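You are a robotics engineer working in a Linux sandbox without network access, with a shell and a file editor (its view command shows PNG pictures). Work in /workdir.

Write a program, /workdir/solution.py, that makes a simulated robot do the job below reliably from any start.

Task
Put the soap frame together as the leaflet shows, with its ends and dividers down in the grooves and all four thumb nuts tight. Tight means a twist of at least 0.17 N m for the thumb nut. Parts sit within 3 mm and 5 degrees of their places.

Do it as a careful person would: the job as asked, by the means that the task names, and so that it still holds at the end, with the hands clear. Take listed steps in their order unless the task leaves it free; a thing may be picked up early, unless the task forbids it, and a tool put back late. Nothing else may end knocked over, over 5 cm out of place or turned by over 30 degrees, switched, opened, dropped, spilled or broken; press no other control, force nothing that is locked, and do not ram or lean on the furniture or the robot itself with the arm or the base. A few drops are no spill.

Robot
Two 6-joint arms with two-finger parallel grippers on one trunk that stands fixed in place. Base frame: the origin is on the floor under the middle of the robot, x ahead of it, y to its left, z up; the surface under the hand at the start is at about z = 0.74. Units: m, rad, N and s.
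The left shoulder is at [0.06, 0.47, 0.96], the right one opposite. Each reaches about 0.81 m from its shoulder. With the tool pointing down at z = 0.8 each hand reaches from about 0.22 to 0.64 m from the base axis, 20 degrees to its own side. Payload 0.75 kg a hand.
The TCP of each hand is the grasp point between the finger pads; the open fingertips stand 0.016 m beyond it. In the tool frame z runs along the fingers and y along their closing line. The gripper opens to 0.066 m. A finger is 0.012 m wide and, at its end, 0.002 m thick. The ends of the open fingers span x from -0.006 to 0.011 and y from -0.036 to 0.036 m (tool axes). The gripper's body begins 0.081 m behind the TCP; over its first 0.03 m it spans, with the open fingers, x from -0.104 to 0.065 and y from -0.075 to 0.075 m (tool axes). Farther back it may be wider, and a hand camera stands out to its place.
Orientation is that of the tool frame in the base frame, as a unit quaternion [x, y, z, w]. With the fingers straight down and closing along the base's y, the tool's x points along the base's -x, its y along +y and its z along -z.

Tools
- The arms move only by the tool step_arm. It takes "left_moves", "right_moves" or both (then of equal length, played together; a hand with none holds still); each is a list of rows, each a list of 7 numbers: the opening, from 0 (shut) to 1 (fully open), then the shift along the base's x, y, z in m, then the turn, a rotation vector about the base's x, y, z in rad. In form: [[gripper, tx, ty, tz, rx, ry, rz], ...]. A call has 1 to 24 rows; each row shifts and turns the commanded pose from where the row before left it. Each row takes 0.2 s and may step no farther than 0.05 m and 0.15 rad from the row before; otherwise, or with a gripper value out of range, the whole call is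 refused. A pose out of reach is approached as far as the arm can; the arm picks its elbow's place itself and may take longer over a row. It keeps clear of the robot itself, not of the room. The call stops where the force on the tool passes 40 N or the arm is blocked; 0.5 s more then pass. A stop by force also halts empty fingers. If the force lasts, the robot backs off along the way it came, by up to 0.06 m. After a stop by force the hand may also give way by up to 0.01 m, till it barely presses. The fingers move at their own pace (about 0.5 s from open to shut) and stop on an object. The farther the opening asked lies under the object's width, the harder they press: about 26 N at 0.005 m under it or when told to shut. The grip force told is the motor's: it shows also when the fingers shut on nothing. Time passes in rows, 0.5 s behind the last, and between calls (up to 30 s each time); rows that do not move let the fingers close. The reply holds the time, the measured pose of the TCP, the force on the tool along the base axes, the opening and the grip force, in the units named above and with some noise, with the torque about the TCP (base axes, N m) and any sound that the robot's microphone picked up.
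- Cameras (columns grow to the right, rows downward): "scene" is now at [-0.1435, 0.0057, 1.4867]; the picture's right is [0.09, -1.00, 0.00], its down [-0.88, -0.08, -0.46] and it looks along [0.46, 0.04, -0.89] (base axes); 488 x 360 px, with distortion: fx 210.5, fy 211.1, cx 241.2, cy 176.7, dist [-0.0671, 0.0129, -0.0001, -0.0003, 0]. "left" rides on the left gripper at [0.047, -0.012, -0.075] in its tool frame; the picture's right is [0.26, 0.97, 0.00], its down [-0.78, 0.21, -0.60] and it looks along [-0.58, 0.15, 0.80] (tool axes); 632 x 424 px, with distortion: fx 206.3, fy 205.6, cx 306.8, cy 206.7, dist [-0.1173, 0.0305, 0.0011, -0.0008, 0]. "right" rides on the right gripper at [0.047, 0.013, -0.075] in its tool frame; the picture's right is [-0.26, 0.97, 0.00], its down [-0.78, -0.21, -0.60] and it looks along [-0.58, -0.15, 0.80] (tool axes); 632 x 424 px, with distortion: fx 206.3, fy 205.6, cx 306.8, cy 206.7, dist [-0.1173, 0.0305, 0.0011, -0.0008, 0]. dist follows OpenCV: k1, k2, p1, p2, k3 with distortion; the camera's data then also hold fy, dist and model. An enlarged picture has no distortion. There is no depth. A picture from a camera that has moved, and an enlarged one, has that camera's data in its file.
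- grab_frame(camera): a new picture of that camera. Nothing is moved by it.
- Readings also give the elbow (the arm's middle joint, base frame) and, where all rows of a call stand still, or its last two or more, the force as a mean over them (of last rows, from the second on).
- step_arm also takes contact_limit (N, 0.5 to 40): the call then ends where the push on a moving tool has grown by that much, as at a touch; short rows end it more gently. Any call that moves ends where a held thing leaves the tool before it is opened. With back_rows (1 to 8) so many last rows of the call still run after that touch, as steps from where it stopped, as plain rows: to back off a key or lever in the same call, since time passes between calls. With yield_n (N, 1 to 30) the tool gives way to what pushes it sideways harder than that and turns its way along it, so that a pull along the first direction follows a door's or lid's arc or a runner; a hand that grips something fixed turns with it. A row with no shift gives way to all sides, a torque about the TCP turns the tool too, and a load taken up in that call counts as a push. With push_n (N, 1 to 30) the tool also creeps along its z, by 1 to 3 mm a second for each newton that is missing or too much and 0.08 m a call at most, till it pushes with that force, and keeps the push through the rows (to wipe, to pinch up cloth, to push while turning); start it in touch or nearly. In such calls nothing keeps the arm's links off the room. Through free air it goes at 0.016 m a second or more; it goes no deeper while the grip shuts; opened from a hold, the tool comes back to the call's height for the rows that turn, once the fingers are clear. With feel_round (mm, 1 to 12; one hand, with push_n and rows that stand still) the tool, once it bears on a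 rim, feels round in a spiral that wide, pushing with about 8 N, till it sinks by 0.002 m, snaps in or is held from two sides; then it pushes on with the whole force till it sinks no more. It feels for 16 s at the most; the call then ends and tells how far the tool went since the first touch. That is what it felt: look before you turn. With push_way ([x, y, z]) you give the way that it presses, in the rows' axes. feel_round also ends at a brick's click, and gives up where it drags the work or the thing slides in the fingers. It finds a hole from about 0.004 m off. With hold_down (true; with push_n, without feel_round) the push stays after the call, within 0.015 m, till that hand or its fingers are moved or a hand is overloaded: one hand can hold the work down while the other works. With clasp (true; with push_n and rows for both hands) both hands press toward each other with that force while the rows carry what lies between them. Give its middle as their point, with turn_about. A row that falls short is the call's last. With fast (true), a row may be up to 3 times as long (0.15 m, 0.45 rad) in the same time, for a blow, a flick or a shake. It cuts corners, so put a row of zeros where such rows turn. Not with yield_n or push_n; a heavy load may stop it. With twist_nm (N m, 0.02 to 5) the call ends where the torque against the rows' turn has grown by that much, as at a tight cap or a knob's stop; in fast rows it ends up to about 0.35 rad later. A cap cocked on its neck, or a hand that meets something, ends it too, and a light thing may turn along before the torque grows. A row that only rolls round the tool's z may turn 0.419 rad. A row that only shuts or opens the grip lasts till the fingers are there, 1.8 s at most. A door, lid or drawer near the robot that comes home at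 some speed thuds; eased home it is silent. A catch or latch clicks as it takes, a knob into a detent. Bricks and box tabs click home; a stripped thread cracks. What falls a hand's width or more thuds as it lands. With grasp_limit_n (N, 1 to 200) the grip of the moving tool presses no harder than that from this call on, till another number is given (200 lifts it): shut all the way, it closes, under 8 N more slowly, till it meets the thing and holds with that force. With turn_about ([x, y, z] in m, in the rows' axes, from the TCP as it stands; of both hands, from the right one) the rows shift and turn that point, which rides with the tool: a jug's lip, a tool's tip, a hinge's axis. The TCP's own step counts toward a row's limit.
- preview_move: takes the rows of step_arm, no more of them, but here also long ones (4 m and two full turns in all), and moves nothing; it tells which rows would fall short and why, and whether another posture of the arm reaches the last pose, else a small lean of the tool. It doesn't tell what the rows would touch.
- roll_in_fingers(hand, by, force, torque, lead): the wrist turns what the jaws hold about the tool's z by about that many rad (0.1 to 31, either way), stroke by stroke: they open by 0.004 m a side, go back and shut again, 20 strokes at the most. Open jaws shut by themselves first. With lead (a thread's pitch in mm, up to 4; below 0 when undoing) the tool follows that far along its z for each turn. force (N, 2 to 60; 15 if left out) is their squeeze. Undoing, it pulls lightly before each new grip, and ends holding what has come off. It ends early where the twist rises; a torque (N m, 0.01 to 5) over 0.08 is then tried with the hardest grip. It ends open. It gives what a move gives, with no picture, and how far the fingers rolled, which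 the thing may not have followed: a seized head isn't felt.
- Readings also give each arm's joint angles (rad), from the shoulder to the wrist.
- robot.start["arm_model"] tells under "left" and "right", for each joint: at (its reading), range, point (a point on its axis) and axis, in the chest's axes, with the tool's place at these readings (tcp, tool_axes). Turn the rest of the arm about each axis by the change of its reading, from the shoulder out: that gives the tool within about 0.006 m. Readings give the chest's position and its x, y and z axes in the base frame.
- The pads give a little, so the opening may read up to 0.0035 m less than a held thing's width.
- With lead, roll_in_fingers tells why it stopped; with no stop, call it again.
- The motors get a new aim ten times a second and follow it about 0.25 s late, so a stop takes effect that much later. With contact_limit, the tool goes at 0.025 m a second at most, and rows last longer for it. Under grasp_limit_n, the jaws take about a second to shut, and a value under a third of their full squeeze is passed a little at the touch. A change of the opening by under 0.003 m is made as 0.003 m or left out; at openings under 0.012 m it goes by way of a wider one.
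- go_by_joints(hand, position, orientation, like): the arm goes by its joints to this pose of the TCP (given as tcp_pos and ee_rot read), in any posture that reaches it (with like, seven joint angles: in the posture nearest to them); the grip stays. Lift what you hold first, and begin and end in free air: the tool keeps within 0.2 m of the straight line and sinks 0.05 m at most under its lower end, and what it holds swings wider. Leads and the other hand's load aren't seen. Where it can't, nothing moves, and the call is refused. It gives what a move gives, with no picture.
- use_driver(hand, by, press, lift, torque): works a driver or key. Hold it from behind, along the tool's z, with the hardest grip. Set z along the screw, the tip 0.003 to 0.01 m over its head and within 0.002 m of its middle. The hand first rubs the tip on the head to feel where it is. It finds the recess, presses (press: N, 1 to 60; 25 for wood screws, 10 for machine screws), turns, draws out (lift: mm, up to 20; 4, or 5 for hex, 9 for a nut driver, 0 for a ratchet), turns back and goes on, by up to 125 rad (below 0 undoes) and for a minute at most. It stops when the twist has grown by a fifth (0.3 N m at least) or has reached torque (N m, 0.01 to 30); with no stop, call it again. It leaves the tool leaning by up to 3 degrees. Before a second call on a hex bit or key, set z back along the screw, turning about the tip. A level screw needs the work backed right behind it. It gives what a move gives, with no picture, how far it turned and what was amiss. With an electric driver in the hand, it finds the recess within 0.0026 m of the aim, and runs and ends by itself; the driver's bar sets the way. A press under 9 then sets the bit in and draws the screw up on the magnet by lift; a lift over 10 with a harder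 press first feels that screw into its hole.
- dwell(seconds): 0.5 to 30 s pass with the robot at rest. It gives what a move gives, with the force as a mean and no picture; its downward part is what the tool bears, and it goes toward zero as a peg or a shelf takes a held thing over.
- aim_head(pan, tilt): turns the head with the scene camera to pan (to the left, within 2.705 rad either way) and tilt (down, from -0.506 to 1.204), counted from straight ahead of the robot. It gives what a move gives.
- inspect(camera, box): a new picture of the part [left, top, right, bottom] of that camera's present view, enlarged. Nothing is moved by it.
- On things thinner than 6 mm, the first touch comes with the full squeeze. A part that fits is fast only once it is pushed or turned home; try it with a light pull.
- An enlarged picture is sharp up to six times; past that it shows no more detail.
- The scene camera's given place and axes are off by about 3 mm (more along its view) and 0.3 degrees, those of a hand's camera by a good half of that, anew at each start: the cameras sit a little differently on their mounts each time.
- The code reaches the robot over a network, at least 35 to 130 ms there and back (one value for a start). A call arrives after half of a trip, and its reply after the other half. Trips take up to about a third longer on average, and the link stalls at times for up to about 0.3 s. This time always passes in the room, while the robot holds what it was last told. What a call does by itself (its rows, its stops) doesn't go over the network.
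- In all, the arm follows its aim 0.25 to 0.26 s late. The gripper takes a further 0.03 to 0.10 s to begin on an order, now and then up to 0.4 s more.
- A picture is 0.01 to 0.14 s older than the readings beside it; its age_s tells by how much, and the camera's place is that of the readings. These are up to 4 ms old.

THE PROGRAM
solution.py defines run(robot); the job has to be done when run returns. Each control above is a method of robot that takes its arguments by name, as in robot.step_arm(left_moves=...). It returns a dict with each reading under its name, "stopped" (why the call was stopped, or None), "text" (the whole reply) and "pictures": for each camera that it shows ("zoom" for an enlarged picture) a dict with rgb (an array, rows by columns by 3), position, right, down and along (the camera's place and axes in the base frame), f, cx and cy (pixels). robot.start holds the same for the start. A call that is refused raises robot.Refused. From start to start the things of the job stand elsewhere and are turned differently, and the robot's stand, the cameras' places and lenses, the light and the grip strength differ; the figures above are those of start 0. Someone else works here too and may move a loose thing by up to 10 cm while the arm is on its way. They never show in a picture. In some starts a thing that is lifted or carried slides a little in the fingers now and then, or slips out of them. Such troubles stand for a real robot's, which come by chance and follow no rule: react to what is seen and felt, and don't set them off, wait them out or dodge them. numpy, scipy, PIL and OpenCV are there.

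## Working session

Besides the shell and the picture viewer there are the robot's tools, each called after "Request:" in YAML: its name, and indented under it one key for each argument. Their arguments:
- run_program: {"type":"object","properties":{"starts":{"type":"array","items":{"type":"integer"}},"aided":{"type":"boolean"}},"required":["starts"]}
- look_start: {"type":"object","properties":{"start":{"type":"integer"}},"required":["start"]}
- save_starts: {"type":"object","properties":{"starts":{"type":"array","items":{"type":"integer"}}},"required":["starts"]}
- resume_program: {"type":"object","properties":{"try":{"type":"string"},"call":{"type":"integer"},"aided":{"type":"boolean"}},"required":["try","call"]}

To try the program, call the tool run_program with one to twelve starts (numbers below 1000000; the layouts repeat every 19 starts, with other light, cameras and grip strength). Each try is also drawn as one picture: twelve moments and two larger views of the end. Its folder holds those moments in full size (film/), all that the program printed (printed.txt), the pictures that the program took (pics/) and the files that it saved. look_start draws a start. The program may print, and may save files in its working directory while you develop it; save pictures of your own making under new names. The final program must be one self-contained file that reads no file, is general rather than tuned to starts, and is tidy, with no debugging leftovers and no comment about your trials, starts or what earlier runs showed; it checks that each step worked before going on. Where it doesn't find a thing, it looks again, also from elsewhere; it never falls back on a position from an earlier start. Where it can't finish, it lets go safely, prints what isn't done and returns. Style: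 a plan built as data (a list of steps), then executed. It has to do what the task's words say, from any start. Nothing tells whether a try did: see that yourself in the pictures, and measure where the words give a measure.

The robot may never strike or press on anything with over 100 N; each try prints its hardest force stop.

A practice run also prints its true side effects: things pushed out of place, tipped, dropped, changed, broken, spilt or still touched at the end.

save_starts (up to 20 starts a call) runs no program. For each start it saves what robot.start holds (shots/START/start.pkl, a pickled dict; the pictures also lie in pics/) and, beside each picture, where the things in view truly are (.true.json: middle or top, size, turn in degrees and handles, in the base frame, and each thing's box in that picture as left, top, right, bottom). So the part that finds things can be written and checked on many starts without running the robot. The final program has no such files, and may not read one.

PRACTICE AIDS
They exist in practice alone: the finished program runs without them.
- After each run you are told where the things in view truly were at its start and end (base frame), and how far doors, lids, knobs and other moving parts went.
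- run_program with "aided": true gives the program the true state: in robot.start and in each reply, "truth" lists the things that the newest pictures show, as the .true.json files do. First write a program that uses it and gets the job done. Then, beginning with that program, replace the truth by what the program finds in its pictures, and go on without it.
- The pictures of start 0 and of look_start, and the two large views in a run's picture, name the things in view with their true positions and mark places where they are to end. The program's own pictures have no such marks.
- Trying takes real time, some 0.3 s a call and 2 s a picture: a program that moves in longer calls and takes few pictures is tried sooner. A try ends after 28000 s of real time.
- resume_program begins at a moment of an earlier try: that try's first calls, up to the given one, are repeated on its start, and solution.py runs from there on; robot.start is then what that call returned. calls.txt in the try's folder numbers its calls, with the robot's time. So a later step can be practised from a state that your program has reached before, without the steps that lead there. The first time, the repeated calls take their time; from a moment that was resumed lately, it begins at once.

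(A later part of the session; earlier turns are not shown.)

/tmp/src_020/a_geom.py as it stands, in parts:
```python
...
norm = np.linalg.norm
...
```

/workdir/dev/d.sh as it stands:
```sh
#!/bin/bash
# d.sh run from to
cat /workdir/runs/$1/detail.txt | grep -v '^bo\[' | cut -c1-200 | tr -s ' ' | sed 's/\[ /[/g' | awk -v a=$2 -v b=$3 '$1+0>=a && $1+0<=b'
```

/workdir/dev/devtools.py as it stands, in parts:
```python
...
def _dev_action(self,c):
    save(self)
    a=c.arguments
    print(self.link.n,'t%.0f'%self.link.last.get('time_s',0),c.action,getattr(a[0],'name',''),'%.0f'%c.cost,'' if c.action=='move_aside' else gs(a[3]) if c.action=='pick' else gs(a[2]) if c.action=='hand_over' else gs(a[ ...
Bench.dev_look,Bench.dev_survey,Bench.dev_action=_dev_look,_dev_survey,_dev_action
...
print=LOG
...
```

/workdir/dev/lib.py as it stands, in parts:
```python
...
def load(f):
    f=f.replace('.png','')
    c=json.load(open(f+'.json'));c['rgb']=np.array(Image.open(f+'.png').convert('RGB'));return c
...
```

Request:
run_program:
  starts: [21,22,26,27,30,32,33,34,35,37]
  aided: true

```text
start 21: the program ran to its end; ended at 1340 s after 1216 calls; force stops 0; side effects: none; picture: runs/022_start21/film.png
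truly, at the start (base frame, m): studded frame base middle [0.436, 0.147, 0.795], turned -88.0 degrees; grooved side middle [0.293, 0.363, 0.779], turned -102.0 degrees; grooved side middle [0.506, 0.462, 0.779], turned -110.0 degrees; end board middle [0.362, -0.04, 0.779], turned -88.0 degrees; end board middle [0.364, -0.086, 0.779], turned -88.0 degrees; divider middle [0.365, -0.132, 0.779], turned -88.0 degrees; divider middle [0.367, -0.178, 0.779], turned -88.0 degrees; divider middle [0.368, -0.224, 0.779], turned -88.0 degrees; thumb nut middle [0.587, -0.08, 0.757], turned -166.0 degrees; thumb nut middle [0.585, 0.102, 0.757], turned -98.0 degrees; thumb nut middle [0.35, -0.296, 0.748], turned 33.0 degrees; thumb nut middle [0.493, -0.198, 0.757], turned -103.0 degrees; soap frame work board middle [0.436, 0.147, 0.751], turned -88.0 degrees; soap frame leaflet middle [0.768, 0.176, 0.873], turned -99.0 degrees
truly, at the end (base frame, m): studded frame base middle [0.395, 0.182, 0.795], turned -101.0 degrees; grooved side middle [0.352, 0.191, 0.799], turned -101.0 degrees; grooved side middle [0.439, 0.173, 0.799], turned 78.0 degrees; end board middle [0.377, 0.091, 0.799], turned -102.0 degrees; end board middle [0.415, 0.274, 0.799], turned -101.0 degrees; divider middle [0.404, 0.228, 0.799], turned -102.0 degrees; divider middle [0.396, 0.182, 0.799], turned 79.0 degrees; divider middle [0.388, 0.138, 0.799], turned 78.0 degrees; thumb nut middle [0.461, 0.287, 0.837], turned 138.0 degrees; thumb nut middle [0.415, 0.058, 0.837], turned -168.0 degrees; thumb nut middle [0.329, 0.076, 0.837], turned 169.0 degrees; thumb nut middle [0.375, 0.305, 0.837], turned 143.0 degrees
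[]
real 2018 cpu 148

start 22: the program ran to its end; ended at 984 s after 963 calls; force stops 0; side effects: none; picture: runs/022_start22/film.png
truly, at the start (base frame, m): studded frame base middle [0.439, 0.22, 0.795], turned -90.0 degrees; grooved side middle [0.404, 0.531, 0.779], turned -140.0 degrees; grooved side middle [0.592, 0.318, 0.779], turned 89.0 degrees; end board middle [0.361, 0.035, 0.779], turned -90.0 degrees; end board middle [0.361, -0.011, 0.779], turned -90.0 degrees; divider middle [0.361, -0.057, 0.779], turned -90.0 degrees; divider middle [0.362, -0.103, 0.779], turned -90.0 degrees; divider middle [0.362, -0.149, 0.779], turned -90.0 degrees; thumb nut middle [0.574, 0.027, 0.757], turned 38.0 degrees; thumb nut middle [0.28, 0.066, 0.757], turned 58.0 degrees; thumb nut middle [0.282, -0.209, 0.751], turned -172.0 degrees; thumb nut middle [0.443, -0.171, 0.757], turned -16.0 degrees; soap frame work board middle [0.439, 0.22, 0.751], turned -90.0 degrees; soap frame leaflet middle [0.744, 0.125, 0.873], turned -84.0 degrees
truly, at the end (base frame, m): studded frame base middle [0.432, 0.219, 0.795], turned -89.0 degrees; grooved side middle [0.388, 0.218, 0.799], turned -89.0 degrees; grooved side middle [0.476, 0.22, 0.799], turned 91.0 degrees; end board middle [0.432, 0.313, 0.799], turned -89.0 degrees; end board middle [0.435, 0.125, 0.799], turned 91.0 degrees; divider middle [0.433, 0.266, 0.799], turned 91.0 degrees; divider middle [0.431, 0.22, 0.799], turned -89.0 degrees; divider middle [0.432, 0.174, 0.799], turned 91.0 degrees; thumb nut middle [0.574, 0.027, 0.757], turned 38.0 degrees; thumb nut middle [0.386, 0.335, 0.837], turned 123.0 degrees; thumb nut middle [0.478, 0.103, 0.837], turned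 5.0 degrees; thumb nut middle [0.474, 0.337, 0.837], turned -23.0 degrees; soap frame work board middle [0.439, 0.22, 0.751], turned -90.0 degrees; soap frame leaflet middle [0.744, 0.125, 0.873], turned -84.0 degrees
CRASH ')
                                                                                                                                                                                                                                         ^^^^^^^^^
AttributeError: 'Seat' object has no attribute 'held'

real 1595 cpu 105

start 26: the program ran to its end; ended at 1210 s after 1148 calls; force stops 0; side effects: none; picture: runs/022_start26/film.png
truly, at the start (base frame, m): studded frame base middle [0.392, 0.185, 0.795], turned -89.0 degrees; grooved side middle [0.27, 0.432, 0.779], turned -89.0 degrees; grooved side middle [0.448, 0.495, 0.779], turned 66.0 degrees; end board middle [0.317, -0.002, 0.779], turned -89.0 degrees; end board middle [0.318, -0.048, 0.779], turned -89.0 degrees; divider middle [0.319, -0.094, 0.779], turned -89.0 degrees; divider middle [0.32, -0.14, 0.779], turned -89.0 degrees; divider middle [0.321, -0.186, 0.779], turned -89.0 degrees; thumb nut middle [0.5, 0.33, 0.757], turned 147.0 degrees; thumb nut middle [0.491, 0.184, 0.757], turned -161.0 degrees; thumb nut middle [0.52, -0.01, 0.757], turned -84.0 degrees; thumb nut middle [0.513, -0.056, 0.757], turned -115.0 degrees; soap frame work board middle [0.392, 0.185, 0.751], turned -89.0 degrees
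truly, at the end (base frame, m): studded frame base middle [0.387, 0.185, 0.795], turned -88.0 degrees; grooved side middle [0.432, 0.187, 0.799], turned 92.0 degrees; grooved side middle [0.344, 0.183, 0.799], turned -88.0 degrees; end board middle [0.386, 0.28, 0.799], turned -88.0 degrees; end board middle [0.391, 0.091, 0.799], turned 92.0 degrees; divider middle [0.388, 0.231, 0.799], turned 92.0 degrees; divider middle [0.39, 0.14, 0.799], turned 92.0 degrees; divider middle [0.389, 0.186, 0.799], turned 92.0 degrees; thumb nut middle [0.34, 0.3, 0.837], turned -179.0 degrees; thumb nut middle [0.435, 0.069, 0.837], turned -107.0 degrees; thumb nut middle [0.347, 0.066, 0.837], turned -76.0 degrees; thumb nut middle [0.428, 0.303, 0.837], turned -140.0 degrees
[]
real 1839 cpu 131

start 27: the program ran to its end; ended at 1187 s after 1146 calls; force stops 1, the hardest at 40 N; side effects: none; picture: runs/022_start27/film.png
truly, at the start (base frame, m): studded frame base middle [0.361, 0.103, 0.795], turned -176.0 degrees; grooved side middle [0.245, 0.456, 0.779], turned 94.0 degrees; grooved side middle [0.359, 0.335, 0.779], turned -68.0 degrees; end board middle [0.304, -0.013, 0.779], turned -90.0 degrees; end board middle [0.304, -0.059, 0.779], turned -90.0 degrees; divider middle [0.304, -0.105, 0.779], turned -90.0 degrees; divider middle [0.305, -0.151, 0.779], turned -90.0 degrees; divider middle [0.305, -0.197, 0.779], turned -90.0 degrees; thumb nut middle [0.393, -0.059, 0.757], turned 21.0 degrees; thumb nut middle [0.492, -0.134, 0.757], turned 172.0 degrees; thumb nut middle [0.528, 0.16, 0.757], turned 39.0 degrees; thumb nut middle [0.487, -0.196, 0.757], turned -105.0 degrees; soap frame work board middle [0.383, 0.172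, 0.751], turned -90.0 degrees; soap frame leaflet middle [0.719, 0.105, 0.873], turned -84.0 degrees
truly, at the end (base frame, m): studded frame base middle [0.352, 0.125, 0.795], turned -168.0 degrees; grooved side middle [0.344, 0.169, 0.799], turned -168.0 degrees; grooved side middle [0.362, 0.082, 0.799], turned 12.0 degrees; end board middle [0.262, 0.106, 0.799], turned -169.0 degrees; end board middle [0.445, 0.145, 0.799], turned -169.0 degrees; divider middle [0.308, 0.116, 0.799], turned -169.0 degrees; divider middle [0.398, 0.134, 0.799], turned 11.0 degrees; divider middle [0.353, 0.127, 0.799], turned -169.0 degrees; thumb nut middle [0.458, 0.192, 0.837], turned 61.0 degrees; thumb nut middle [0.476, 0.106, 0.837], turned 59.0 degrees; thumb nut middle [0.229, 0.145, 0.837], turned -144.0 degrees; thumb nut middle [0.247, 0.059, 0.837], turned -140.0 degrees
[]
real 1859 cpu 125

start 30: the program ran to its end; ended at 1260 s after 1233 calls; force stops 0; side effects: none; picture: runs/022_start30/film.png
truly, at the start (base frame, m): studded frame base middle [0.389, 0.084, 0.795], turned 95.0 degrees; grooved side middle [0.483, 0.391, 0.779], turned 87.0 degrees; grooved side middle [0.547, 0.303, 0.779], turned -88.0 degrees; end board middle [0.365, -0.138, 0.779], turned -88.0 degrees; end board middle [0.367, -0.183, 0.779], turned -88.0 degrees; divider middle [0.368, -0.229, 0.779], turned -88.0 degrees; divider middle [0.37, -0.275, 0.779], turned -88.0 degrees; divider middle [0.371, -0.321, 0.779], turned -88.0 degrees; thumb nut middle [0.535, 0.074, 0.757], turned -130.0 degrees; thumb nut middle [0.574, -0.242, 0.757], turned -140.0 degrees; thumb nut middle [0.549, -0.318, 0.757], turned 145.0 degrees; thumb nut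 middle [0.301, -0.351, 0.757], turned -56.0 degrees; soap frame work board middle [0.44, 0.05, 0.751], turned -88.0 degrees
truly, at the end (base frame, m): studded frame base middle [0.513, -0.129, 0.795], turned 80.0 degrees; grooved side middle [0.556, -0.135, 0.799], turned 80.0 degrees; grooved side middle [0.47, -0.121, 0.799], turned -100.0 degrees; end board middle [0.529, -0.035, 0.799], turned -99.0 degrees; end board middle [0.497, -0.221, 0.799], turned -99.0 degrees; divider middle [0.505, -0.174, 0.799], turned 81.0 degrees; divider middle [0.512, -0.128, 0.799], turned 81.0 degrees; divider middle [0.52, -0.083, 0.799], turned 81.0 degrees; thumb nut middle [0.49, -0.006, 0.837], turned 25.0 degrees; thumb nut middle [0.575, -0.245, 0.757], turned -140.0 degrees; thumb nut middle [0.537, -0.252, 0.841], turned -87.0 degrees; thumb nut middle [0.303, -0.354, 0.757], turned -56.0 degrees; soap frame work board middle [0.441, 0.046, 0.751], turned -88.0 degrees; soap frame leaflet middle [0.763, 0.074, 0.873], turned -97.0 degrees
CRASH  reply = getattr(self.robot, name)(**arguments)
           ~~~~~~~~~~~~^^
Refused: row 1 steps farther than a row can; nothing moved

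real 2177 cpu 128

start 32: the program ran to its end; ended at 1334 s after 1247 calls; force stops 0; side effects: none; picture: runs/022_start32/film.png
truly, at the start (base frame, m): studded frame base middle [0.414, 0.12, 0.795], turned 15.0 degrees; grooved side middle [0.392, 0.282, 0.779], turned 7.0 degrees; grooved side middle [0.513, 0.45, 0.779], turned 171.0 degrees; end board middle [0.348, -0.072, 0.779], turned -91.0 degrees; end board middle [0.347, -0.118, 0.779], turned -91.0 degrees; divider middle [0.347, -0.164, 0.779], turned -91.0 degrees; divider middle [0.346, -0.21, 0.779], turned -91.0 degrees; divider middle [0.346, -0.256, 0.779], turned -91.0 degrees; thumb nut middle [0.403, -0.305, 0.757], turned 110.0 degrees; thumb nut middle [0.581, -0.105, 0.757], turned 141.0 degrees; thumb nut middle [0.528, -0.027, 0.757], turned 59.0 degrees; thumb nut middle [0.343, -0.302, 0.757], turned 131.0 degrees; soap frame work board middle [0.43, 0.112, 0.751], turned -91.0 degrees
truly, at the end (base frame, m): studded frame base middle [0.393, 0.176, 0.795], turned 17.0 degrees; grooved side middle [0.38, 0.219, 0.799], turned -163.0 degrees; grooved side middle [0.406, 0.133, 0.799], turned 17.0 degrees; end board middle [0.303, 0.149, 0.799], turned 17.0 degrees; end board middle [0.483, 0.202, 0.799], turned -163.0 degrees; divider middle [0.436, 0.19, 0.799], turned 17.0 degrees; divider middle [0.348, 0.164, 0.799], turned 16.0 degrees; divider middle [0.392, 0.176, 0.799], turned 17.0 degrees; thumb nut middle [0.294, 0.101, 0.837], turned -49.0 degrees; thumb nut middle [0.518, 0.167, 0.837], turned 41.0 degrees; thumb nut middle [0.493, 0.252, 0.837], turned 104.0 degrees; thumb nut middle [0.269, 0.185, 0.837], turned 27.0 degrees
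[]
real 2097 cpu 132

start 33: the program ran to its end; ended at 503 s after 485 calls; force stops 0; side effects: none; picture: runs/022_start33/film.png
truly, at the start (base frame, m): studded frame base middle [0.394, 0.005, 0.795], turned -175.0 degrees; grooved side middle [0.438, 0.326, 0.779], turned -121.0 degrees; grooved side middle [0.286, 0.227, 0.779], turned -94.0 degrees; end board middle [0.348, -0.124, 0.779], turned -90.0 degrees; end board middle [0.348, -0.17, 0.779], turned -90.0 degrees; divider middle [0.348, -0.216, 0.779], turned -90.0 degrees; divider middle [0.348, -0.262, 0.779], turned -90.0 degrees; divider middle [0.347, -0.308, 0.779], turned -90.0 degrees; thumb nut middle [0.386, -0.386, 0.748], turned 13.0 degrees; thumb nut middle [0.539, -0.191, 0.757], turned -133.0 degrees; thumb nut middle [0.437, -0.136, 0.757], turned -93.0 degrees; thumb nut middle [0.519, -0.352, 0.757], turned 175.0 degrees; soap frame work board middle [0.43, 0.061, 0.751], turned -90.0 degrees; soap frame leaflet middle [0.766, 0.062, 0.873], turned -94.0 degrees
truly, at the end (base frame, m): studded frame base middle [0.375, 0.08, 0.795], turned -129.0 degrees; grooved side middle [0.409, 0.051, 0.799], turned 51.0 degrees; grooved side middle [0.342, 0.108, 0.799], turned -129.0 degrees; end board middle [0.316, 0.007, 0.799], turned 50.0 degrees; end board middle [0.436, 0.151, 0.799], turned 50.0 degrees; divider middle [0.346, 0.045, 0.799], turned -130.0 degrees; divider middle [0.348, -0.259, 0.779], turned -90.0 degrees; divider middle [0.376, 0.08, 0.799], turned 50.0 degrees; thumb nut middle [0.386, -0.386, 0.748], turned 13.0 degrees; thumb nut middle [0.539, -0.191, 0.757], turned -133.0 degrees; thumb nut middle [0.437, -0.136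, 0.757], turned -93.0 degrees; thumb nut middle [0.519, -0.352, 0.757], turned 175.0 degrees
GAVE UP at 8 ('third divider',)
['the third divider is not in its seat', 'the first nut is not in its seat', 'the second nut is not in its seat', 'the third nut is not in its seat', 'the fourth nut is not in its seat']
real 755 cpu 83

start 34: the program ran to its end; ended at 1420 s after 1269 calls; force stops 0; side effects: none; picture: runs/022_start34/film.png
truly, at the start (base frame, m): studded frame base middle [0.525, 0.108, 0.795], turned 88.0 degrees; grooved side middle [0.4, 0.397, 0.779], turned 103.0 degrees; grooved side middle [0.586, 0.412, 0.779], turned 10.0 degrees; end board middle [0.348, -0.097, 0.779], turned -90.0 degrees; end board middle [0.348, -0.143, 0.779], turned -90.0 degrees; divider middle [0.347, -0.189, 0.779], turned -90.0 degrees; divider middle [0.347, -0.235, 0.779], turned -90.0 degrees; divider middle [0.347, -0.281, 0.779], turned -90.0 degrees; thumb nut middle [0.324, 0.138, 0.757], turned -67.0 degrees; thumb nut middle [0.397, -0.043, 0.757], turned 13.0 degrees; thumb nut middle [0.529, -0.12, 0.757], turned -60.0 degrees; thumb nut middle [0.267, -0.28, 0.757], turned 109.0 degrees; soap frame work board middle [0.429, 0.087, 0.751], turned -90.0 degrees; soap frame leaflet middle [0.753, 0.014, 0.873], turned -91.0 degrees
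truly, at the end (base frame, m): studded frame base middle [0.444, 0.198, 0.795], turned 66.0 degrees; grooved side middle [0.485, 0.18, 0.799], turned 66.0 degrees; grooved side middle [0.403, 0.216, 0.799], turned -114.0 degrees; end board middle [0.408, 0.112, 0.799], turned 66.0 degrees; end board middle [0.482, 0.284, 0.799], turned 66.0 degrees; divider middle [0.444, 0.199, 0.799], turned 66.0 degrees; divider middle [0.426, 0.156, 0.799], turned 66.0 degrees; divider middle [0.464, 0.24, 0.799], turned 66.0 degrees; thumb nut middle [0.45, 0.323, 0.837], turned -169.0 degrees; thumb nut middle [0.357, 0.108, 0.837], turned -101.0 degrees; thumb nut middle [0.438, 0.073, 0.837], turned 9.0 degrees; thumb nut middle [0.531, 0.288, 0.837], turned 147.0 degrees
[]
real 2106 cpu 138

start 35: the program ran to its end; ended at 1475 s after 1347 calls; force stops 0; side effects: none; picture: runs/022_start35/film.png
truly, at the start (base frame, m): studded frame base middle [0.493, 0.173, 0.795], turned -114.0 degrees; grooved side middle [0.328, 0.433, 0.779], turned -89.0 degrees; grooved side middle [0.455, 0.499, 0.779], turned 78.0 degrees; end board middle [0.367, -0.002, 0.779], turned -89.0 degrees; end board middle [0.367, -0.048, 0.779], turned -89.0 degrees; divider middle [0.367, -0.094, 0.779], turned -89.0 degrees; divider middle [0.368, -0.14, 0.779], turned -89.0 degrees; divider middle [0.368, -0.186, 0.779], turned -89.0 degrees; thumb nut middle [0.529, -0.049, 0.757], turned 6.0 degrees; thumb nut middle [0.469, -0.13, 0.757], turned 96.0 degrees; thumb nut middle [0.298, -0.061, 0.757], turned 4.0 degrees; thumb nut middle [0.548, -0.149, 0.757], turned 136.0 degrees; soap frame work board middle [0.445, 0.184, 0.751], turned -89.0 degrees
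truly, at the end (base frame, m): studded frame base middle [0.468, 0.19, 0.795], turned -123.0 degrees; grooved side middle [0.505, 0.166, 0.799], turned 57.0 degrees; grooved side middle [0.431, 0.214, 0.799], turned -123.0 degrees; end board middle [0.52, 0.268, 0.799], turned 56.0 degrees; end board middle [0.418, 0.111, 0.799], turned 57.0 degrees; divider middle [0.495, 0.228, 0.799], turned -123.0 degrees; divider middle [0.445, 0.151, 0.799], turned -124.0 degrees; divider middle [0.467, 0.191, 0.799], turned 56.0 degrees; thumb nut middle [0.568, 0.265, 0.837], turned -88.0 degrees; thumb nut middle [0.442, 0.068, 0.837], turned 26.0 degrees; thumb nut middle [0.494, 0.312, 0.837], turned 66.0 degrees; thumb nut middle [0.368, 0.115, 0.837], turned -89.0 degrees
[]
real 2180 cpu 159

start 37: the program ran to its end; ended at 1371 s after 1264 calls; force stops 0; side effects: none; picture: runs/022_start37/film.png
truly, at the start (base frame, m): studded frame base middle [0.415, 0.067, 0.795], turned -172.0 degrees; grooved side middle [0.351, 0.342, 0.779], turned -90.0 degrees; grooved side middle [0.486, 0.317, 0.779], turned -55.0 degrees; end board middle [0.356, -0.122, 0.779], turned -90.0 degrees; end board middle [0.356, -0.168, 0.779], turned -90.0 degrees; divider middle [0.357, -0.214, 0.779], turned -90.0 degrees; divider middle [0.357, -0.26, 0.779], turned -90.0 degrees; divider middle [0.357, -0.306, 0.779], turned -90.0 degrees; thumb nut middle [0.581, -0.134, 0.757], turned 124.0 degrees; thumb nut middle [0.557, -0.307, 0.757], turned 102.0 degrees; thumb nut middle [0.434, -0.258, 0.757], turned -131.0 degrees; thumb nut middle [0.569, -0.247, 0.757], turned -98.0 degrees; soap frame work board middle [0.435, 0.064, 0.751], turned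 -90.0 degrees; soap frame leaflet middle [0.766, -0.034, 0.873], turned -93.0 degrees
truly, at the end (base frame, m): studded frame base middle [0.395, 0.124, 0.795], turned -146.0 degrees; grooved side middle [0.371, 0.162, 0.799], turned -146.0 degrees; grooved side middle [0.42, 0.087, 0.799], turned 33.0 degrees; end board middle [0.317, 0.074, 0.799], turned -146.0 degrees; end board middle [0.474, 0.177, 0.799], turned -146.0 degrees; divider middle [0.434, 0.15, 0.799], turned 34.0 degrees; divider middle [0.358, 0.099, 0.799], turned 34.0 degrees; divider middle [0.396, 0.124, 0.799], turned 33.0 degrees; thumb nut middle [0.517, 0.152, 0.837], turned 11.0 degrees; thumb nut middle [0.322, 0.023, 0.837], turned 90.0 degrees; thumb nut middle [0.468, 0.225, 0.837], turned -113.0 degrees; thumb nut middle [0.273, 0.096, 0.837], turned -144.0 degrees
[]
real 2094 cpu 141
```

```bash
cd /workdir; sed -i "s/'' if c.action=='move_aside' else/'' if c.action in('move_aside','make_room') else/" dev/devtools.py; python3 dev/sum.py 022 14 | cut -c1-220
```

```text
022_start21 1s:pi 2s:pi 3:S 4e:pi 5e:phi 6d:phi 7d:phi 8d:phi 9n:pi 10T:s8/0.3 11n:pp_pi 12T:s8/0.4 13n:pi 14T:s8/0.3 15n:p_pi 16T:s9/0.33 17:
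     602 place second nut: the nut is not seen where it was thought to be
022_start22 1s:pic1 2s:pi 3: 4e:pi 5e:pi 6d:pi 7d:phi 8d:phi 9n:pi 10T:s8/0.3 11n:pi 12T:s9/0.34 13n:p_pi 14T:s8/0.42 15n:
     AttributeError: 'Seat' object has no attribute 'held'
022_start26 1s:pi 2s:pi 3: 4e:pi 5e:pic1 6d:pi 7d:phi 8d:phi 9n:pic1 10T:s8/0.3 11n:pi 12T:s8/0.34 13n:p_pic1 14T:s8/0.41 15n:pi 16T:s8/0.32 17:
022_start27 1s:pi 2s:pi 3:S 4e:pi 5e:pi 6d:pi 7d:pi 8d:ppphi 9n:pi 10T:s8/0.35 11n:pi 12T:s8/0.26 13n:pi 14T:s8/0.3 15n:pic3 16T:s8/0.32 17:
     305 place third divider: the right arm was stopped: stopped in row 1 (right hand): the force on the tool passed its limit at 40 N 
     322 place third divider: the divider is not seen where it was thought to be
022_start30 1s:pic1 2s:pi 3:SSSS 4e:phi 5e:pi 6d:phi 7d:pic1 8d:pic1 9n:pi 10T:s8/0.3 11n:pi 12T:Ss10/0.18
     769 screw_down second nut: the right fingers shut to 0.0 mm, which does not fit the nut
     957 screw_down second nut: the base is no longer seen where it was
     1100 screw_down second nut: the base is no longer seen where it was
022_start32 1s:pi 2s:pi 3:S 4e:pi 5e:phi 6d:phi 7d:phi 8d:phi 9n:pic2 10T:s8/0.35 11n:pi 12T:s8/0.29 13n:pic3 14T:s8/0.34 15n:p_pic3 16T:s8/0.3 17:
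022_start33 1s:pi 2s:pi 3:SS 4e:pi 5e:phi 6d:pi 7d:pphii 8d:S
     307 place second divider: the divider is not seen where it was thought to be
     355 place second divider: the divider has slipped in the left fingers
     410 place third divider: no divider is found that an arm can bring to its seat
     421 place third divider: no divider is found that an arm can bring to its seat
     429 place third divider: no divider is found that an arm can bring to its seat
     437 place third divider: no divider is found that an arm can bring to its seat
     445 place third divider: no divider is found that an arm can bring to its seat
     453 place third divider: no divider is found that an arm can bring to its seat
     461 place third divider: no divider is found that an arm can bring to its seat
     469 place third divider: no divider is found that an arm can bring to its seat
     477 place third divider: no divider is found that an arm can bring to its seat
     485 place third divider: no divider is found that an arm can bring to its seat
022_start34 1s:pi 2s:pic1 3:S 4e:phi 5e:phi 6d:phi 7d:phi 8d:phi 9n:pi 10T:s8/0.28 11n:ppi 12T:s8/0.3 13n:p_pi 14T:s8/0.29 15n:ppi 16T:s8/0.28 17:
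     662 place second nut: the nut is not seen where it was thought to be
     1049 place fourth nut: the base is no longer seen where it was
022_start35 1s:pi 2s:pic1 3:S 4e:pi 5e:pi 6d:phi 7d:phi 8d:phi 9n:pi 10T:s8/0.38 11n:pic2 12T:s8/0.33 13n:pi 14T:s8/0.35 15n:pppppii___ic1 16T:s8/0.32 17:
     967 place fourth nut: the right arm was stopped: stopped in row 1 (right hand): the held thing left the tool; the commanded pose i
     991 place fourth nut: the right fingers shut to 16.0 mm, which does not fit the nut
     1014 place fourth nut: the right fingers shut to 16.0 mm, which does not fit the nut
     1038 place fourth nut: the right fingers shut to 16.0 mm, which does not fit the nut
     1085 place fourth nut: the nut has slipped in the right fingers
     1108 place fourth nut: the nut has slipped in the right fingers
     1127 place fourth nut: the nut has slipped in the right fingers
     1146 place fourth nut: the nut has slipped in the right fingers
     1165 place fourth nut: the nut has slipped in the right fingers
022_start37 1s:pic1 2s:pi 3:S 4e:pi 5e:phi 6d:phi 7d:phi 8d:phi 9n:pi 10T:s8/0.31 11n:p_pi 12T:s8/0.34 13n:ppic1 14T:s8/0.31 15n:p_pi 16T:s9/0.37 17:
     817 place third nut: the nut is not seen where it was thought to be
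     1213 screw_down fourth nut: the left arm was stopped: stopped in row 1 (left hand): the held thing left the tool; the commanded po
```

```bash
cd /workdir && dev/d.sh 022_start30 95 175 | grep -e slid -e ' t[0-9]' | cut -c1-160;  dev/d.sh 022_start30 715 1240 | grep -v -e 'look ' -e seen -e q6| cut -c1-160; tail -22 runs/022_start30/detail.txt | grep -v '~~\|\^\^' | cut -c1-150
```

```text
116 t0 slide_base left 1 
134 slid, off by [-15.4 1.1 -0. -0. 0. 9.2]
134 t0 slide_base left 1 
150 slid, off by [-16.1 -0.3 0. 0. -0. 9.3]
150 t0 slide_base left 1 
166 slid, off by [-13.6 16.4 -0. 0. 0. 1.3]
166 t0 slide_base left 1 
720 settled in 6 [-6.6 2.3 10.2 -0.7 -2.1 -4.6] nut z 6.02 sh 0.88 T[0.445, -0.047, 0.843]166,0
735 settled in 6 [-4.7 2.4 -0.3 -0.8 -1.8 -4.9] nut z 6.63 sh 0.67 T[0.443, -0.048, 0.843]-179,0
751 settled in 6 [-5.7 2.5 9.9 -1.7 -2.4 -5.3] nut z 6.13 sh 0.84 T[0.444, -0.049, 0.843]-154,0
766 settled in 6 [-11.7 -3.6 10.5 0.5 -2.2 -5.6] nut z 5.69 sh 0.76 T[0.442, -0.047, 0.843]-141,0
769 screw_down second nut: the right fingers shut to 0.0 mm, which does not fit the nut
782 survey lost [] leaflet [764.4 74.5] -97
782 t0 slide_base left 3 
798 slid, off by [0.4 2.3 -0. -0. -0. 8.5]
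813 settled in 6 [-4.3 4.1 -6.7 -1.7 0.3 47.4] nut z 5.33 sh 0.77 T[0.455, -0.044, 0.843]-83,0
968 survey lost [] leaflet [764.4 74.5] -97
982 settled in 6 [1.5 0.4 -0.5 0.1 1.3 31.4] nut z 5.07 sh 0.73 T[0.515, -0.161, 0.842]61,0
1111 survey lost [] leaflet [764.4 74.5] -97
1125 settled in 6 [1.1 -1.2 -2.4 0.2 1.1 14.8] nut z 3.91 sh 0.62 T[0.533, -0.207, 0.842]113,0
    action(job, *arguments)
  File "solution.py", line 2000, in screw_down
    self.tighten(seat)
  File "solution.py", line 1932, in tighten
    hand.roll(hand.q[5] - WRIST_SWING)
  File "solution.py", line 958, in roll
    self.send([self.aim @ level((0, 0, 0), turn) for turn in turns], per_row, **options)
  File "solution.py", line 894, in send
    reply = self.link.call("step_arm", **{self.name + "_moves": rows[first:first + 24]}, **options)
  File "solution.py", line 1003, in call
    reply = getattr(self.robot, name)(**arguments)
Refused: row 1 steps farther than a row can; nothing moved
```

```bash
cd /workdir && cat > dev/bm.py <<'EOF'
# bm.py run [mm]: calls at which the base or the board moved
import pickle,sys,numpy as np
log=pickle.load(open(f'/workdir/runs/{sys.argv[1]}/log.pkl','rb'));lim=float(sys.argv[2]) if len(sys.argv)>2 else 6
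last={}
for e in log:
    if e[1]!='call': continue
    for t in e[4].get('truth') or []:
        if 'base' in t['name'] or 'work board' in t['name']:
            p=np.r_[t['centre'][:2],t['yaw']*0.002];k=t['name'][-5:]
            if k not in last or np.linalg.norm(p-last[k])>(lim if 'base' in k else 2.5)/1000:
                print(e[0],k,t['centre'][:2],t['yaw'],end=' | ');last[k]=p
print()
EOF
python3 dev/bm.py 022_start30 10
```

```text
1  base [0.389, 0.084] 95.0 | 13 board [0.44, 0.05] -88.0 | 142  base [0.396, 0.076] 94.0 | 174  base [0.39, 0.06] 96.0 | 767  base [0.391, 0.066] 100.0 | 887  base [0.406, 0.05] 100.0 | 911  base [0.411, 0.041] 100.0 | 927  base [0.416, 0.032] 100.0 | 952  base [0.492, -0.037] 92.0 | 959  base [0.479, -0.041] 86.0 | 1056  base [0.484, -0.051] 88.0 | 1069  base [0.488, -0.059] 85.0 | 1080 board [0.441, 0.047] -88.0 | 1096  base [0.493, -0.071] 85.0 | 1101  base [0.498, -0.087] 86.0 | 1226  base [0.504, -0.093] 83.0 | 1231  base [0.513, -0.129] 80.0 | 
```

```bash
cd /workdir && cat > dev/tx.py <<'EOF'
# tx.py run hand a-b: joints and remarks
import pickle,sys,numpy as np,re
np.set_printoptions(precision=2,suppress=True,linewidth=200)
log=pickle.load(open(f'/workdir/runs/{sys.argv[1]}/log.pkl','rb'))
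calls={e[0]:e for e in log if e[1]=='call'};h=sys.argv[2];ns=[]
for a in sys.argv[3:]: ns+=list(range(int(a.split('-')[0]),int(a.split('-')[-1])+1))
for n in ns:
    r=calls[n][4]
    if h+'_tcp_pos' not in r: continue
    rows=np.array(calls[n][3].get(h+'_moves',[[0]*7]))
    rem=[l for l in r['text'].split('\n') if not re.match(r'(left_|right_|time_s|chest|head|truth|$)',l)]
    print(n,calls[n][2][:4],len(rows),(rows.sum(0)[1:4]*1000).round(),rows.sum(0)[4:],(np.array(r[h+'_tcp_pos'])*1000).round(),np.delete(r[h+'_joint angles'],2),' '.join(rem)[:230])
EOF
python3 dev/tx.py 022_start30 right 700-722 | tr -s ' ' | cut -c1-400
```

```text
700 step 1 [-1. -1. -4.] [-0.02 0.02 -0.03] [446. -50. 859.] [ 0.84 0.91 0.79 -0.03 1.44 -3.03] right joints allow a turn about the tool's z of: [5.934, 0.0]
701 step 1 [ 0. -2. -3.] [-0.01 0.02 -0.06] [445. -51. 858.] [ 0.84 0.93 0.75 -0.02 1.48 -2.99] right joints allow a turn about the tool's z of: [5.934, 0.0]
702 step 1 [ 1. -0. -2.] [-0.01 0. -0.06] [446. -50. 856.] [ 0.84 0.95 0.73 -0.02 1.5 -2.93] right joints allow a turn about the tool's z of: [5.934, 0.0]
703 step 1 [ 0. -3. -10.] [-0.03 -0.02 -0.05] [448. -53. 850.] [ 0.84 0.95 0.74 -0.06 1.49 -2.86] right joints allow a turn about the tool's z of: [5.76, -0.175]
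704 step 1 [ 2. 6. 32.] [ 0.05 -0. -0.09] [446. -51. 860.] [ 0.84 0.95 0.72 -0.03 1.51 -2.78] right joints allow a turn about the tool's z of: [5.76, -0.175]
705 step 1 [0. 0. 0.] [0. 0. 0.] [446. -51. 864.] [ 0.84 0.95 0.71 -0.03 1.52 -2.78] right joints allow a turn about the tool's z of: [5.76, -0.175]
706 step 1 [0. 0. 0.] [0. 0. 0.] [446. -51. 864.] [ 0.84 0.95 0.71 -0.03 1.52 -2.78] right joints allow a turn about the tool's z of: [5.76, -0.175]
707 step 2 [ -6. -2. -25.] [-0.03 0.03 0.13] [446. -51. 861.] [ 0.83 0.94 0.71 -0.03 1.51 -2.89] right joints allow a turn about the tool's z of: [5.934, 0.0]
708 step 1 [0. 0. 0.] [0.01 0.01 0.19] [446. -51. 861.] [ 0.83 0.94 0.72 -0.02 1.51 -3.05] right joints allow a turn about the tool's z of: [6.109, 0.0]
709 step 1 [ 3. 3. 22.] [ 0.04 -0.03 0.08] [446. -51. 861.] [ 0.83 0.94 0.73 -0.02 1.5 -3.06] right hand out of reach, approached as far as the arm can: row 1 (row 1: joint 6 at its end (1 is at the shoulder); short by 0.02 m and 0.087 rad) right joints allow a turn about the tool's z of: [6.109, 0.0]
710 step 1 [0. 0. 0.] [0. 0. 0.] [446. -51. 861.] [ 0.83 0.94 0.73 -0.02 1.5 -3.06] right joints allow a turn about the tool's z of: [6.109, 0.0]
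711 step 15 [0. 0. 0.] [0.21 0.05 5.76] [446. -51. 861.] [ 0.83 0.94 0.73 -0.02 1.5 -3.06] right hand out of reach, approached as far as the arm can: row 1 (row 1: joint 6 at its end (1 is at the shoulder); short by 0.011 m and 0.401 rad) right joints allow a turn about the tool's z of: [6.109, 0.0]
715 step 2 [ -1. 2. -28.] [0. 0.02 0.24] [446. -51. 861.] [ 0.83 0.94 0.73 -0.02 1.5 -3.06] right hand out of reach, approached as far as the arm can: row 1 (row 1: joint 6 at its end (1 is at the shoulder); short by 0.013 m and 0.122 rad) right joints allow a turn about the tool's z of: [6.109, 0.0]
716 step 1 [-0. -0. -4.] [-0. 0. -0.03] [447. -51. 859.] [ 0.84 0.94 0.73 -0.03 1.5 -3.03] right joints allow a turn about the tool's z of: [5.934, 0.0]
717 step 1 [-1. 0. -3.] [-0.01 0. -0.05] [446. -52. 857.] [ 0.84 0.94 0.73 -0.03 1.5 -2.98] right joints allow a turn about the tool's z of: [5.934, 0.0]
718 step 1 [ 2. -0. 5.] [-0.01 -0.01 -0.06] [447. -52. 861.] [ 0.84 0.96 0.69 -0.04 1.54 -2.92] right joints allow a turn about the tool's z of: [5.934, 0.0]
719 step 1 [-2. 1. 36.] [ 0.04 -0.03 -0.06] [447. -50. 880.] [ 0.84 0.92 0.7 -0.04 1.54 -2.86] right joints allow a turn about the tool's z of: [5.76, -0.175]
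720 step 2 [ -5. -9. -60.] [-0.06 0.06 -0.08] [441. -56. 845.] [ 0.84 0.95 0.75 -0.02 1.5 -2.78] right joints allow a turn about the tool's z of: [5.76, -0.175]
721 step 1 [0. 0. 0.] [0. 0. 0.] [440. -54. 845.] [ 0.84 0.95 0.76 -0.02 1.5 -2.77] right joints allow a turn about the tool's z of: [5.76, -0.175]
722 step 1 [0. 0. 0.] [0. 0. 0.] [440. -54. 845.] [ 0.84 0.95 0.76 -0.02 1.5 -2.77] right joints allow a turn about the tool's z of: [5.76, -0.175]
```

```bash
cd /workdir && python3 dev/tx.py 022_start30 right 630-699 | tr -s ' ' | sed 's/right joints allow.*//' | cut -c1-260; dev/d.sh 022_start30 630 700 | grep -e settled -e ' t[0-9]'; sed -n 1,94p src/e_arm.py | grep -v '^$' | sed -n 28,80p
```

```text
630 step 1 [ 8. 1. 18.] [ 0. -0.04 -0. ] [ 549. -318. 769.] [ 0.24 0.8 1.34 0.19 1. -1.54] 
631 step 1 [-1. -1. -4.] [0. 0.02 0. ] [ 549. -317. 771.] [ 0.24 0.8 1.33 0.19 1.02 -1.54] 
632 step 1 [0. 0. 0.] [0. 0. 0.] [ 549. -317. 771.] [ 0.24 0.8 1.33 0.19 1.02 -1.54] 
633 step 1 [0. 0. 0.] [0. 0. 0.] [ 549. -317. 771.] [ 0.24 0.8 1.33 0.19 1.02 -1.54] 
634 step 4 [ 1. -0. 35.] [-0. -0.01 -0. ] [ 550. -317. 799.] [ 0.24 0.75 1.31 0.18 1.08 -1.53] 
635 step 4 [-2. -1. 72.] [-0. -0. 0.] [ 552. -316. 870.] [ 0.24 0.65 1.24 0.16 1.25 -1.5 ] 
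636 step 9 [-109. 273. 3.] [-0.01 0.03 0.04] [444. -46. 889.] [ 0.79 0.82 0.87 0.13 1.39 -0.96] 
640 step 3 [ 2. -6. -25.] [-0.02 -0.01 -0.02] [447. -50. 867.] [ 0.79 0.83 0.93 0.1 1.32 -0.95] 
644 step 1 [ 3. 5. 23.] [ 0.04 -0.03 0.01] [447. -50. 867.] [ 0.79 0.83 0.92 0.1 1.32 -0.95] 
645 step 1 [0. 0. 1.] [ 0. -0. 0.01] [448. -49. 868.] [ 0.79 0.83 0.92 0.1 1.32 -0.96] 
646 step 1 [ -3. -2. -13.] [-0.02 0.02 0. ] [448. -48. 868.] [ 0.79 0.83 0.92 0.11 1.32 -0.96] 
647 step 1 [ 1. -0. 10.] [ 0.01 -0.02 0. ] [448. -50. 868.] [ 0.79 0.83 0.92 0.1 1.32 -0.96] 
648 step 1 [-1. 1. -0.] [ 0.01 0. -0.01] [448. -49. 869.] [ 0.79 0.82 0.93 0.1 1.31 -0.96] 
649 step 1 [ -3. -3. -23.] [-0.03 0.03 0. ] [446. -49. 865.] [ 0.79 0.83 0.93 0.11 1.31 -0.96] 
650 step 1 [ 5. 4. 25.] [ 0.03 -0.04 -0. ] [447. -49. 867.] [ 0.79 0.82 0.93 0.11 1.31 -0.96] 
651 step 2 [ -4. -3. -30.] [-0.04 0.04 0. ] [447. -50. 857.] [ 0.79 0.84 0.93 0.11 1.31 -0.96] 
655 step 1 [2. 2. 9.] [ 0.01 -0.01 -0. ] [447. -50. 857.] [ 0.79 0.84 0.93 0.11 1.31 -0.96] 
656 step 1 [0. 0. 0.] [0. 0. 0.] [447. -50. 857.] [ 0.79 0.84 0.93 0.11 1.31 -0.96] 
657 step 4 [ 1. 1. 41.] [ 0.01 -0.02 0. ] [447. -49. 888.] [ 0.79 0.83 0.86 0.1 1.4 -0.96] 
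658 step 2 [-1. -0. 25.] [ 0. -0. 0.] [448. -48. 913.] [ 0.79 0.82 0.78 0.1 1.48 -0.95] 
662 step 15 [ -4. -3. -47.] [-0.18 -0.08 1.82] [447. -52. 884.] [ 0.83 0.94 0.64 -0.02 1.6 -2.72] 
666 step 4 [ -0. 0. -29.] [ 0.01 -0.01 -0.02] [447. -52. 854.] [ 0.83 0.94 0.75 -0.02 1.48 -2.69] 
669 step 1 [ 4. 2. 13.] [ 0.02 -0.02 0.01] [447. -52. 853.] [ 0.83 0.94 0.75 -0.03 1.48 -2.71] 
670 step 1 [-0. -0. 1.] [-0. 0. 0.01] [447. -52. 853.] [ 0.83 0.94 0.75 -0.03 1.48 -2.71] 
671 step 1 [0. 0. 3.] [-0. -0. 0.01] [448. -51. 862.] [ 0.83 0.94 0.72 -0.03 1.51 -2.72] 
672 step 1 [-0. 1. -4.] [0. 0. 0.] [450. -50. 861.] [ 0.83 0.94 0.72 -0.03 1.5 -2.72] 
673 step 1 [ -2. -2. -11.] [-0.02 0.02 -0.01] [448. -51. 858.] [ 0.83 0.94 0.73 -0.02 1.49 -2.72] 
674 step 1 [0. 0. 0.] [0. 0. 0.] [448. -51. 858.] [ 0.83 0.94 0.73 -0.02 1.49 -2.72] 
675 step 1 [0. 0. 0.] [0. 0. 0.] [448. -51. 858.] [ 0.83 0.94 0.73 -0.02 1.49 -2.72] 
676 step 2 [ 0. -1. -2.] [-0. 0. 0.] [448. -51. 858.] [ 0.83 0.94 0.73 -0.02 1.49 -2.72] 
677 step 1 [0. 0. 0.] [-0. 0. 0.02] [448. -51. 858.] [ 0.83 0.94 0.73 -0.02 1.49 -2.73] 
678 step 1 [ 1. 1. 12.] [ 0.02 -0.01 -0.01] [448. -51. 858.] [ 0.83 0.94 0.73 -0.02 1.49 -2.73] 
679 step 1 [0. 0. 0.] [0. 0. 0.] [448. -51. 856.] [ 0.83 0.94 0.74 -0.02 1.49 -2.73] 
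680 step 14 [0. 0. 0.] [-0.12 0.04 5.43] [448. -52. 858.] [ 0.83 0.94 0.73 -0.03 1.5 -3.06] right hand out of reach, approached as far as the arm can: row 1 (row 1: joint 6 at its end (1 is at the shoulder); short by 0.001 m and 0.052 rad) 
684 step 7 [ -3. -2. -13.] [-0.03 0.04 1. ] [448. -51. 858.] [ 0.83 0.94 0.73 -0.03 1.49 -3.06] right hand out of reach, approached as far as the arm can: row 1 (row 1: joint 6 at its end (1 is at the shoulder); short by 0.002 m and 0.14 rad) 
685 step 1 [-2. -1. -2.] [-0. 0.01 -0.03] [446. -52. 856.] [ 0.83 0.94 0.74 -0.03 1.5 -3.03] 
686 step 1 [ 1. 1. -1.] [ 0. -0.01 -0.04] [446. -50. 857.] [ 0.84 0.94 0.74 -0.03 1.49 -2.98] 
687 step 1 [-1. -2. -0.] [-0. 0.01 -0.07] [444. -51. 856.] [ 0.84 0.94 0.74 -0.03 1.5 -2.92] 
688 step 1 [ 3. 2. 11.] [ 0.02 -0.02 -0.07] [446. -50. 856.] [ 0.84 0.94 0.74 -0.03 1.49 -2.86] 
689 step 1 [-1. -2. -0.] [-0.01 0.01 -0.07] [446. -50. 861.] [ 0.84 0.94 0.73 -0.03 1.5 -2.79] 
690 step 1 [0. 0. 0.] [0. 0. 0.] [447. -51. 861.] [ 0.83 0.94 0.73 -0.03 1.5 -2.79] 
691 step 1 [0. 0. 0.] [0. 0. 0.] [447. -51. 861.] [ 0.83 0.94 0.73 -0.03 1.5 -2.79] 
692 step 2 [-0. 1. -9.] [-0.01 0. 0.07] [447. -51. 861.] [ 0.83 0.94 0.73 -0.03 1.5 -2.83] 
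693 step 1 [0. 0. 0.] [0. 0. 0.13] [448. -50. 860.] [ 0.83 0.94 0.74 -0.03 1.49 -2.97] 
694 step 1 [ 3. 3. 14.] [ 0.02 -0.02 0.05] [448. -50. 860.] [ 0.83 0.93 0.75 -0.03 1.47 -3.02] 
695 step 1 [0. 0. 0.] [0. 0. 0.] [448. -50. 860.] [ 0.83 0.93 0.75 -0.03 1.47 -3.02] 
696 step 14 [0. 0. 0.] [-0.11 -0. 5.72] [448. -51. 851.] [ 0.83 0.92 0.8 -0.03 1.43 -3.06] right hand out of reach, approached as far as the arm can: row 1 (row 1: joint 6 at its end (1 is at the shoulder); short by 0.014 m and 0.384 rad) 
699 step 3 [ -4. -1. -16.] [-0.02 0.03 0.42] [447. -51. 850.] [ 0.84 0.91 0.82 -0.03 1.41 -3.06] right hand out of reach, approached as far as the arm can: row 1 (row 1: joint 6 at its end (1 is at the shoulder); short by 0.005 m and 0.14 rad) 
635 t689 insert right 1 (-0,-10)
651 settled in 7 [0.5 -0.8 16.6 -0.2 -0.2 0.7] sunk [0.2 0.1 6.7 0.5 0.3 0.6]
673 settled in 5 [0.5 -0.5 -0.8 0.1 0.2 -0.3] nut z 7.14 sh 0.56 T[0.446, -0.048, 0.843]147,0
689 settled in 6 [0.7 -1.1 -5.1 0.1 0.1 -5.3] nut z 6.08 sh 0.79 T[0.446, -0.048, 0.843]148,0
    def spare(self, tool):
        """How much farther the wrist could get from the shoulder at this tool pose."""
        return self.upper + self.fore - norm(carry(tool, self.wrist_in_tool) - self.shoulder)
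    def inverse(self, tool):
        a = self.axes
        to = carry(tool, self.wrist_in_tool) - self.shoulder
        waist = angle_about(a[0], self.wrist - self.shoulder, to)
        cosine = (to @ to - self.upper ** 2 - self.fore ** 2) / (2 * self.upper * self.fore)
        bend = angle_about(a[2], self.elbow - self.shoulder, self.wrist - self.elbow)
        elbow = np.copysign(np.arccos(np.clip(cosine, -1, 1)), bend) - bend
        bent = self.elbow + rot(a[2] * elbow) @ (self.wrist - self.elbow) - self.shoulder
        shoulder = angle_about(a[1], bent, rot(-a[0] * waist) @ to)
        rest = (rot(a[0] * waist) @ rot(a[1] * shoulder) @ rot(a[2] * elbow)).T @ tool[:3, :3] @ self.tool[:3, :3].T
        forearm, fingers = a[3] * np.sign(a[3] @ (self.wrist - self.elbow)), self.tool[:3, 2]
        bend = angle_about(a[4], forearm, fingers)
        pitch = np.copysign(np.arccos(np.clip(forearm @ rest @ fingers, -1, 1)), bend) - bend
        twist = angle_about(a[3], rot(a[4] * pitch) @ fingers, rest @ fingers)
        rest = (rot(a[3] * twist) @ rot(a[4] * pitch)).T @ rest
        roll = angle_about(a[5], self.tool[:3, 0], rest @ self.tool[:3, 0])
        return wrap(self.zero + (waist, shoulder, elbow, twist, pitch, roll))
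    def reaches(self, tool, spare=0.012):
        if not spare < self.spare(tool) < 0.45:
            return False
        q = self.inverse(tool)
        return q[4] > 0.25 and ((q > self.limits[:, 0] + 0.15) & (q < self.limits[:, 1] - 0.15)).all()
    def effect(self, q, point):
        """Shift of a point of the tool, and its turn, for each radian of each joint."""
        links = self.links(q)
        point = carry(links[-1] @ self.tool, point)
        axes = np.array([link[:3, :3] @ axis for link, axis in zip(links, self.axes)])
        levers = [point - carry(link, on_axis) for link, on_axis in zip(links, self.points)]
        return np.c_[np.cross(axes, levers), axes].T
    def bones(self, q):
        """Where shoulder, elbow and wrist are."""
        links = self.links(q)
        return self.shoulder, carry(links[1], self.elbow), carry(links[2], self.wrist)
    def trail(self, q):
        """Command less angle of each joint, as it is drawn down (row 0) or up (row 1)."""
        shoulder, elbow, wrist = self.bones(q)
        weight = carry(self.forward(q), (0, 0, -0.14))
        reach, fore = (weight - (shoulder, elbow))[:, :2] @ unit((wrist - shoulder)[:2])
        sag = np.array([0, -43 * reach, -35 * fore, 0, 4, 0])
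        friction = np.array([2.0, 29 * reach, 22 * fore, 2.8, 3.5, 1.5])
        return np.array([sag - friction, sag + friction]) / 1000
class Hand(Body):
    """One arm.  Its pose is where the tool truly is: the reading plus the error last seen.
    Weight and friction make each joint trail its command.  A joint that is to move is led by
    that much, as learned on the way; one that is to rest is commanded to the middle of its play.
    """
```

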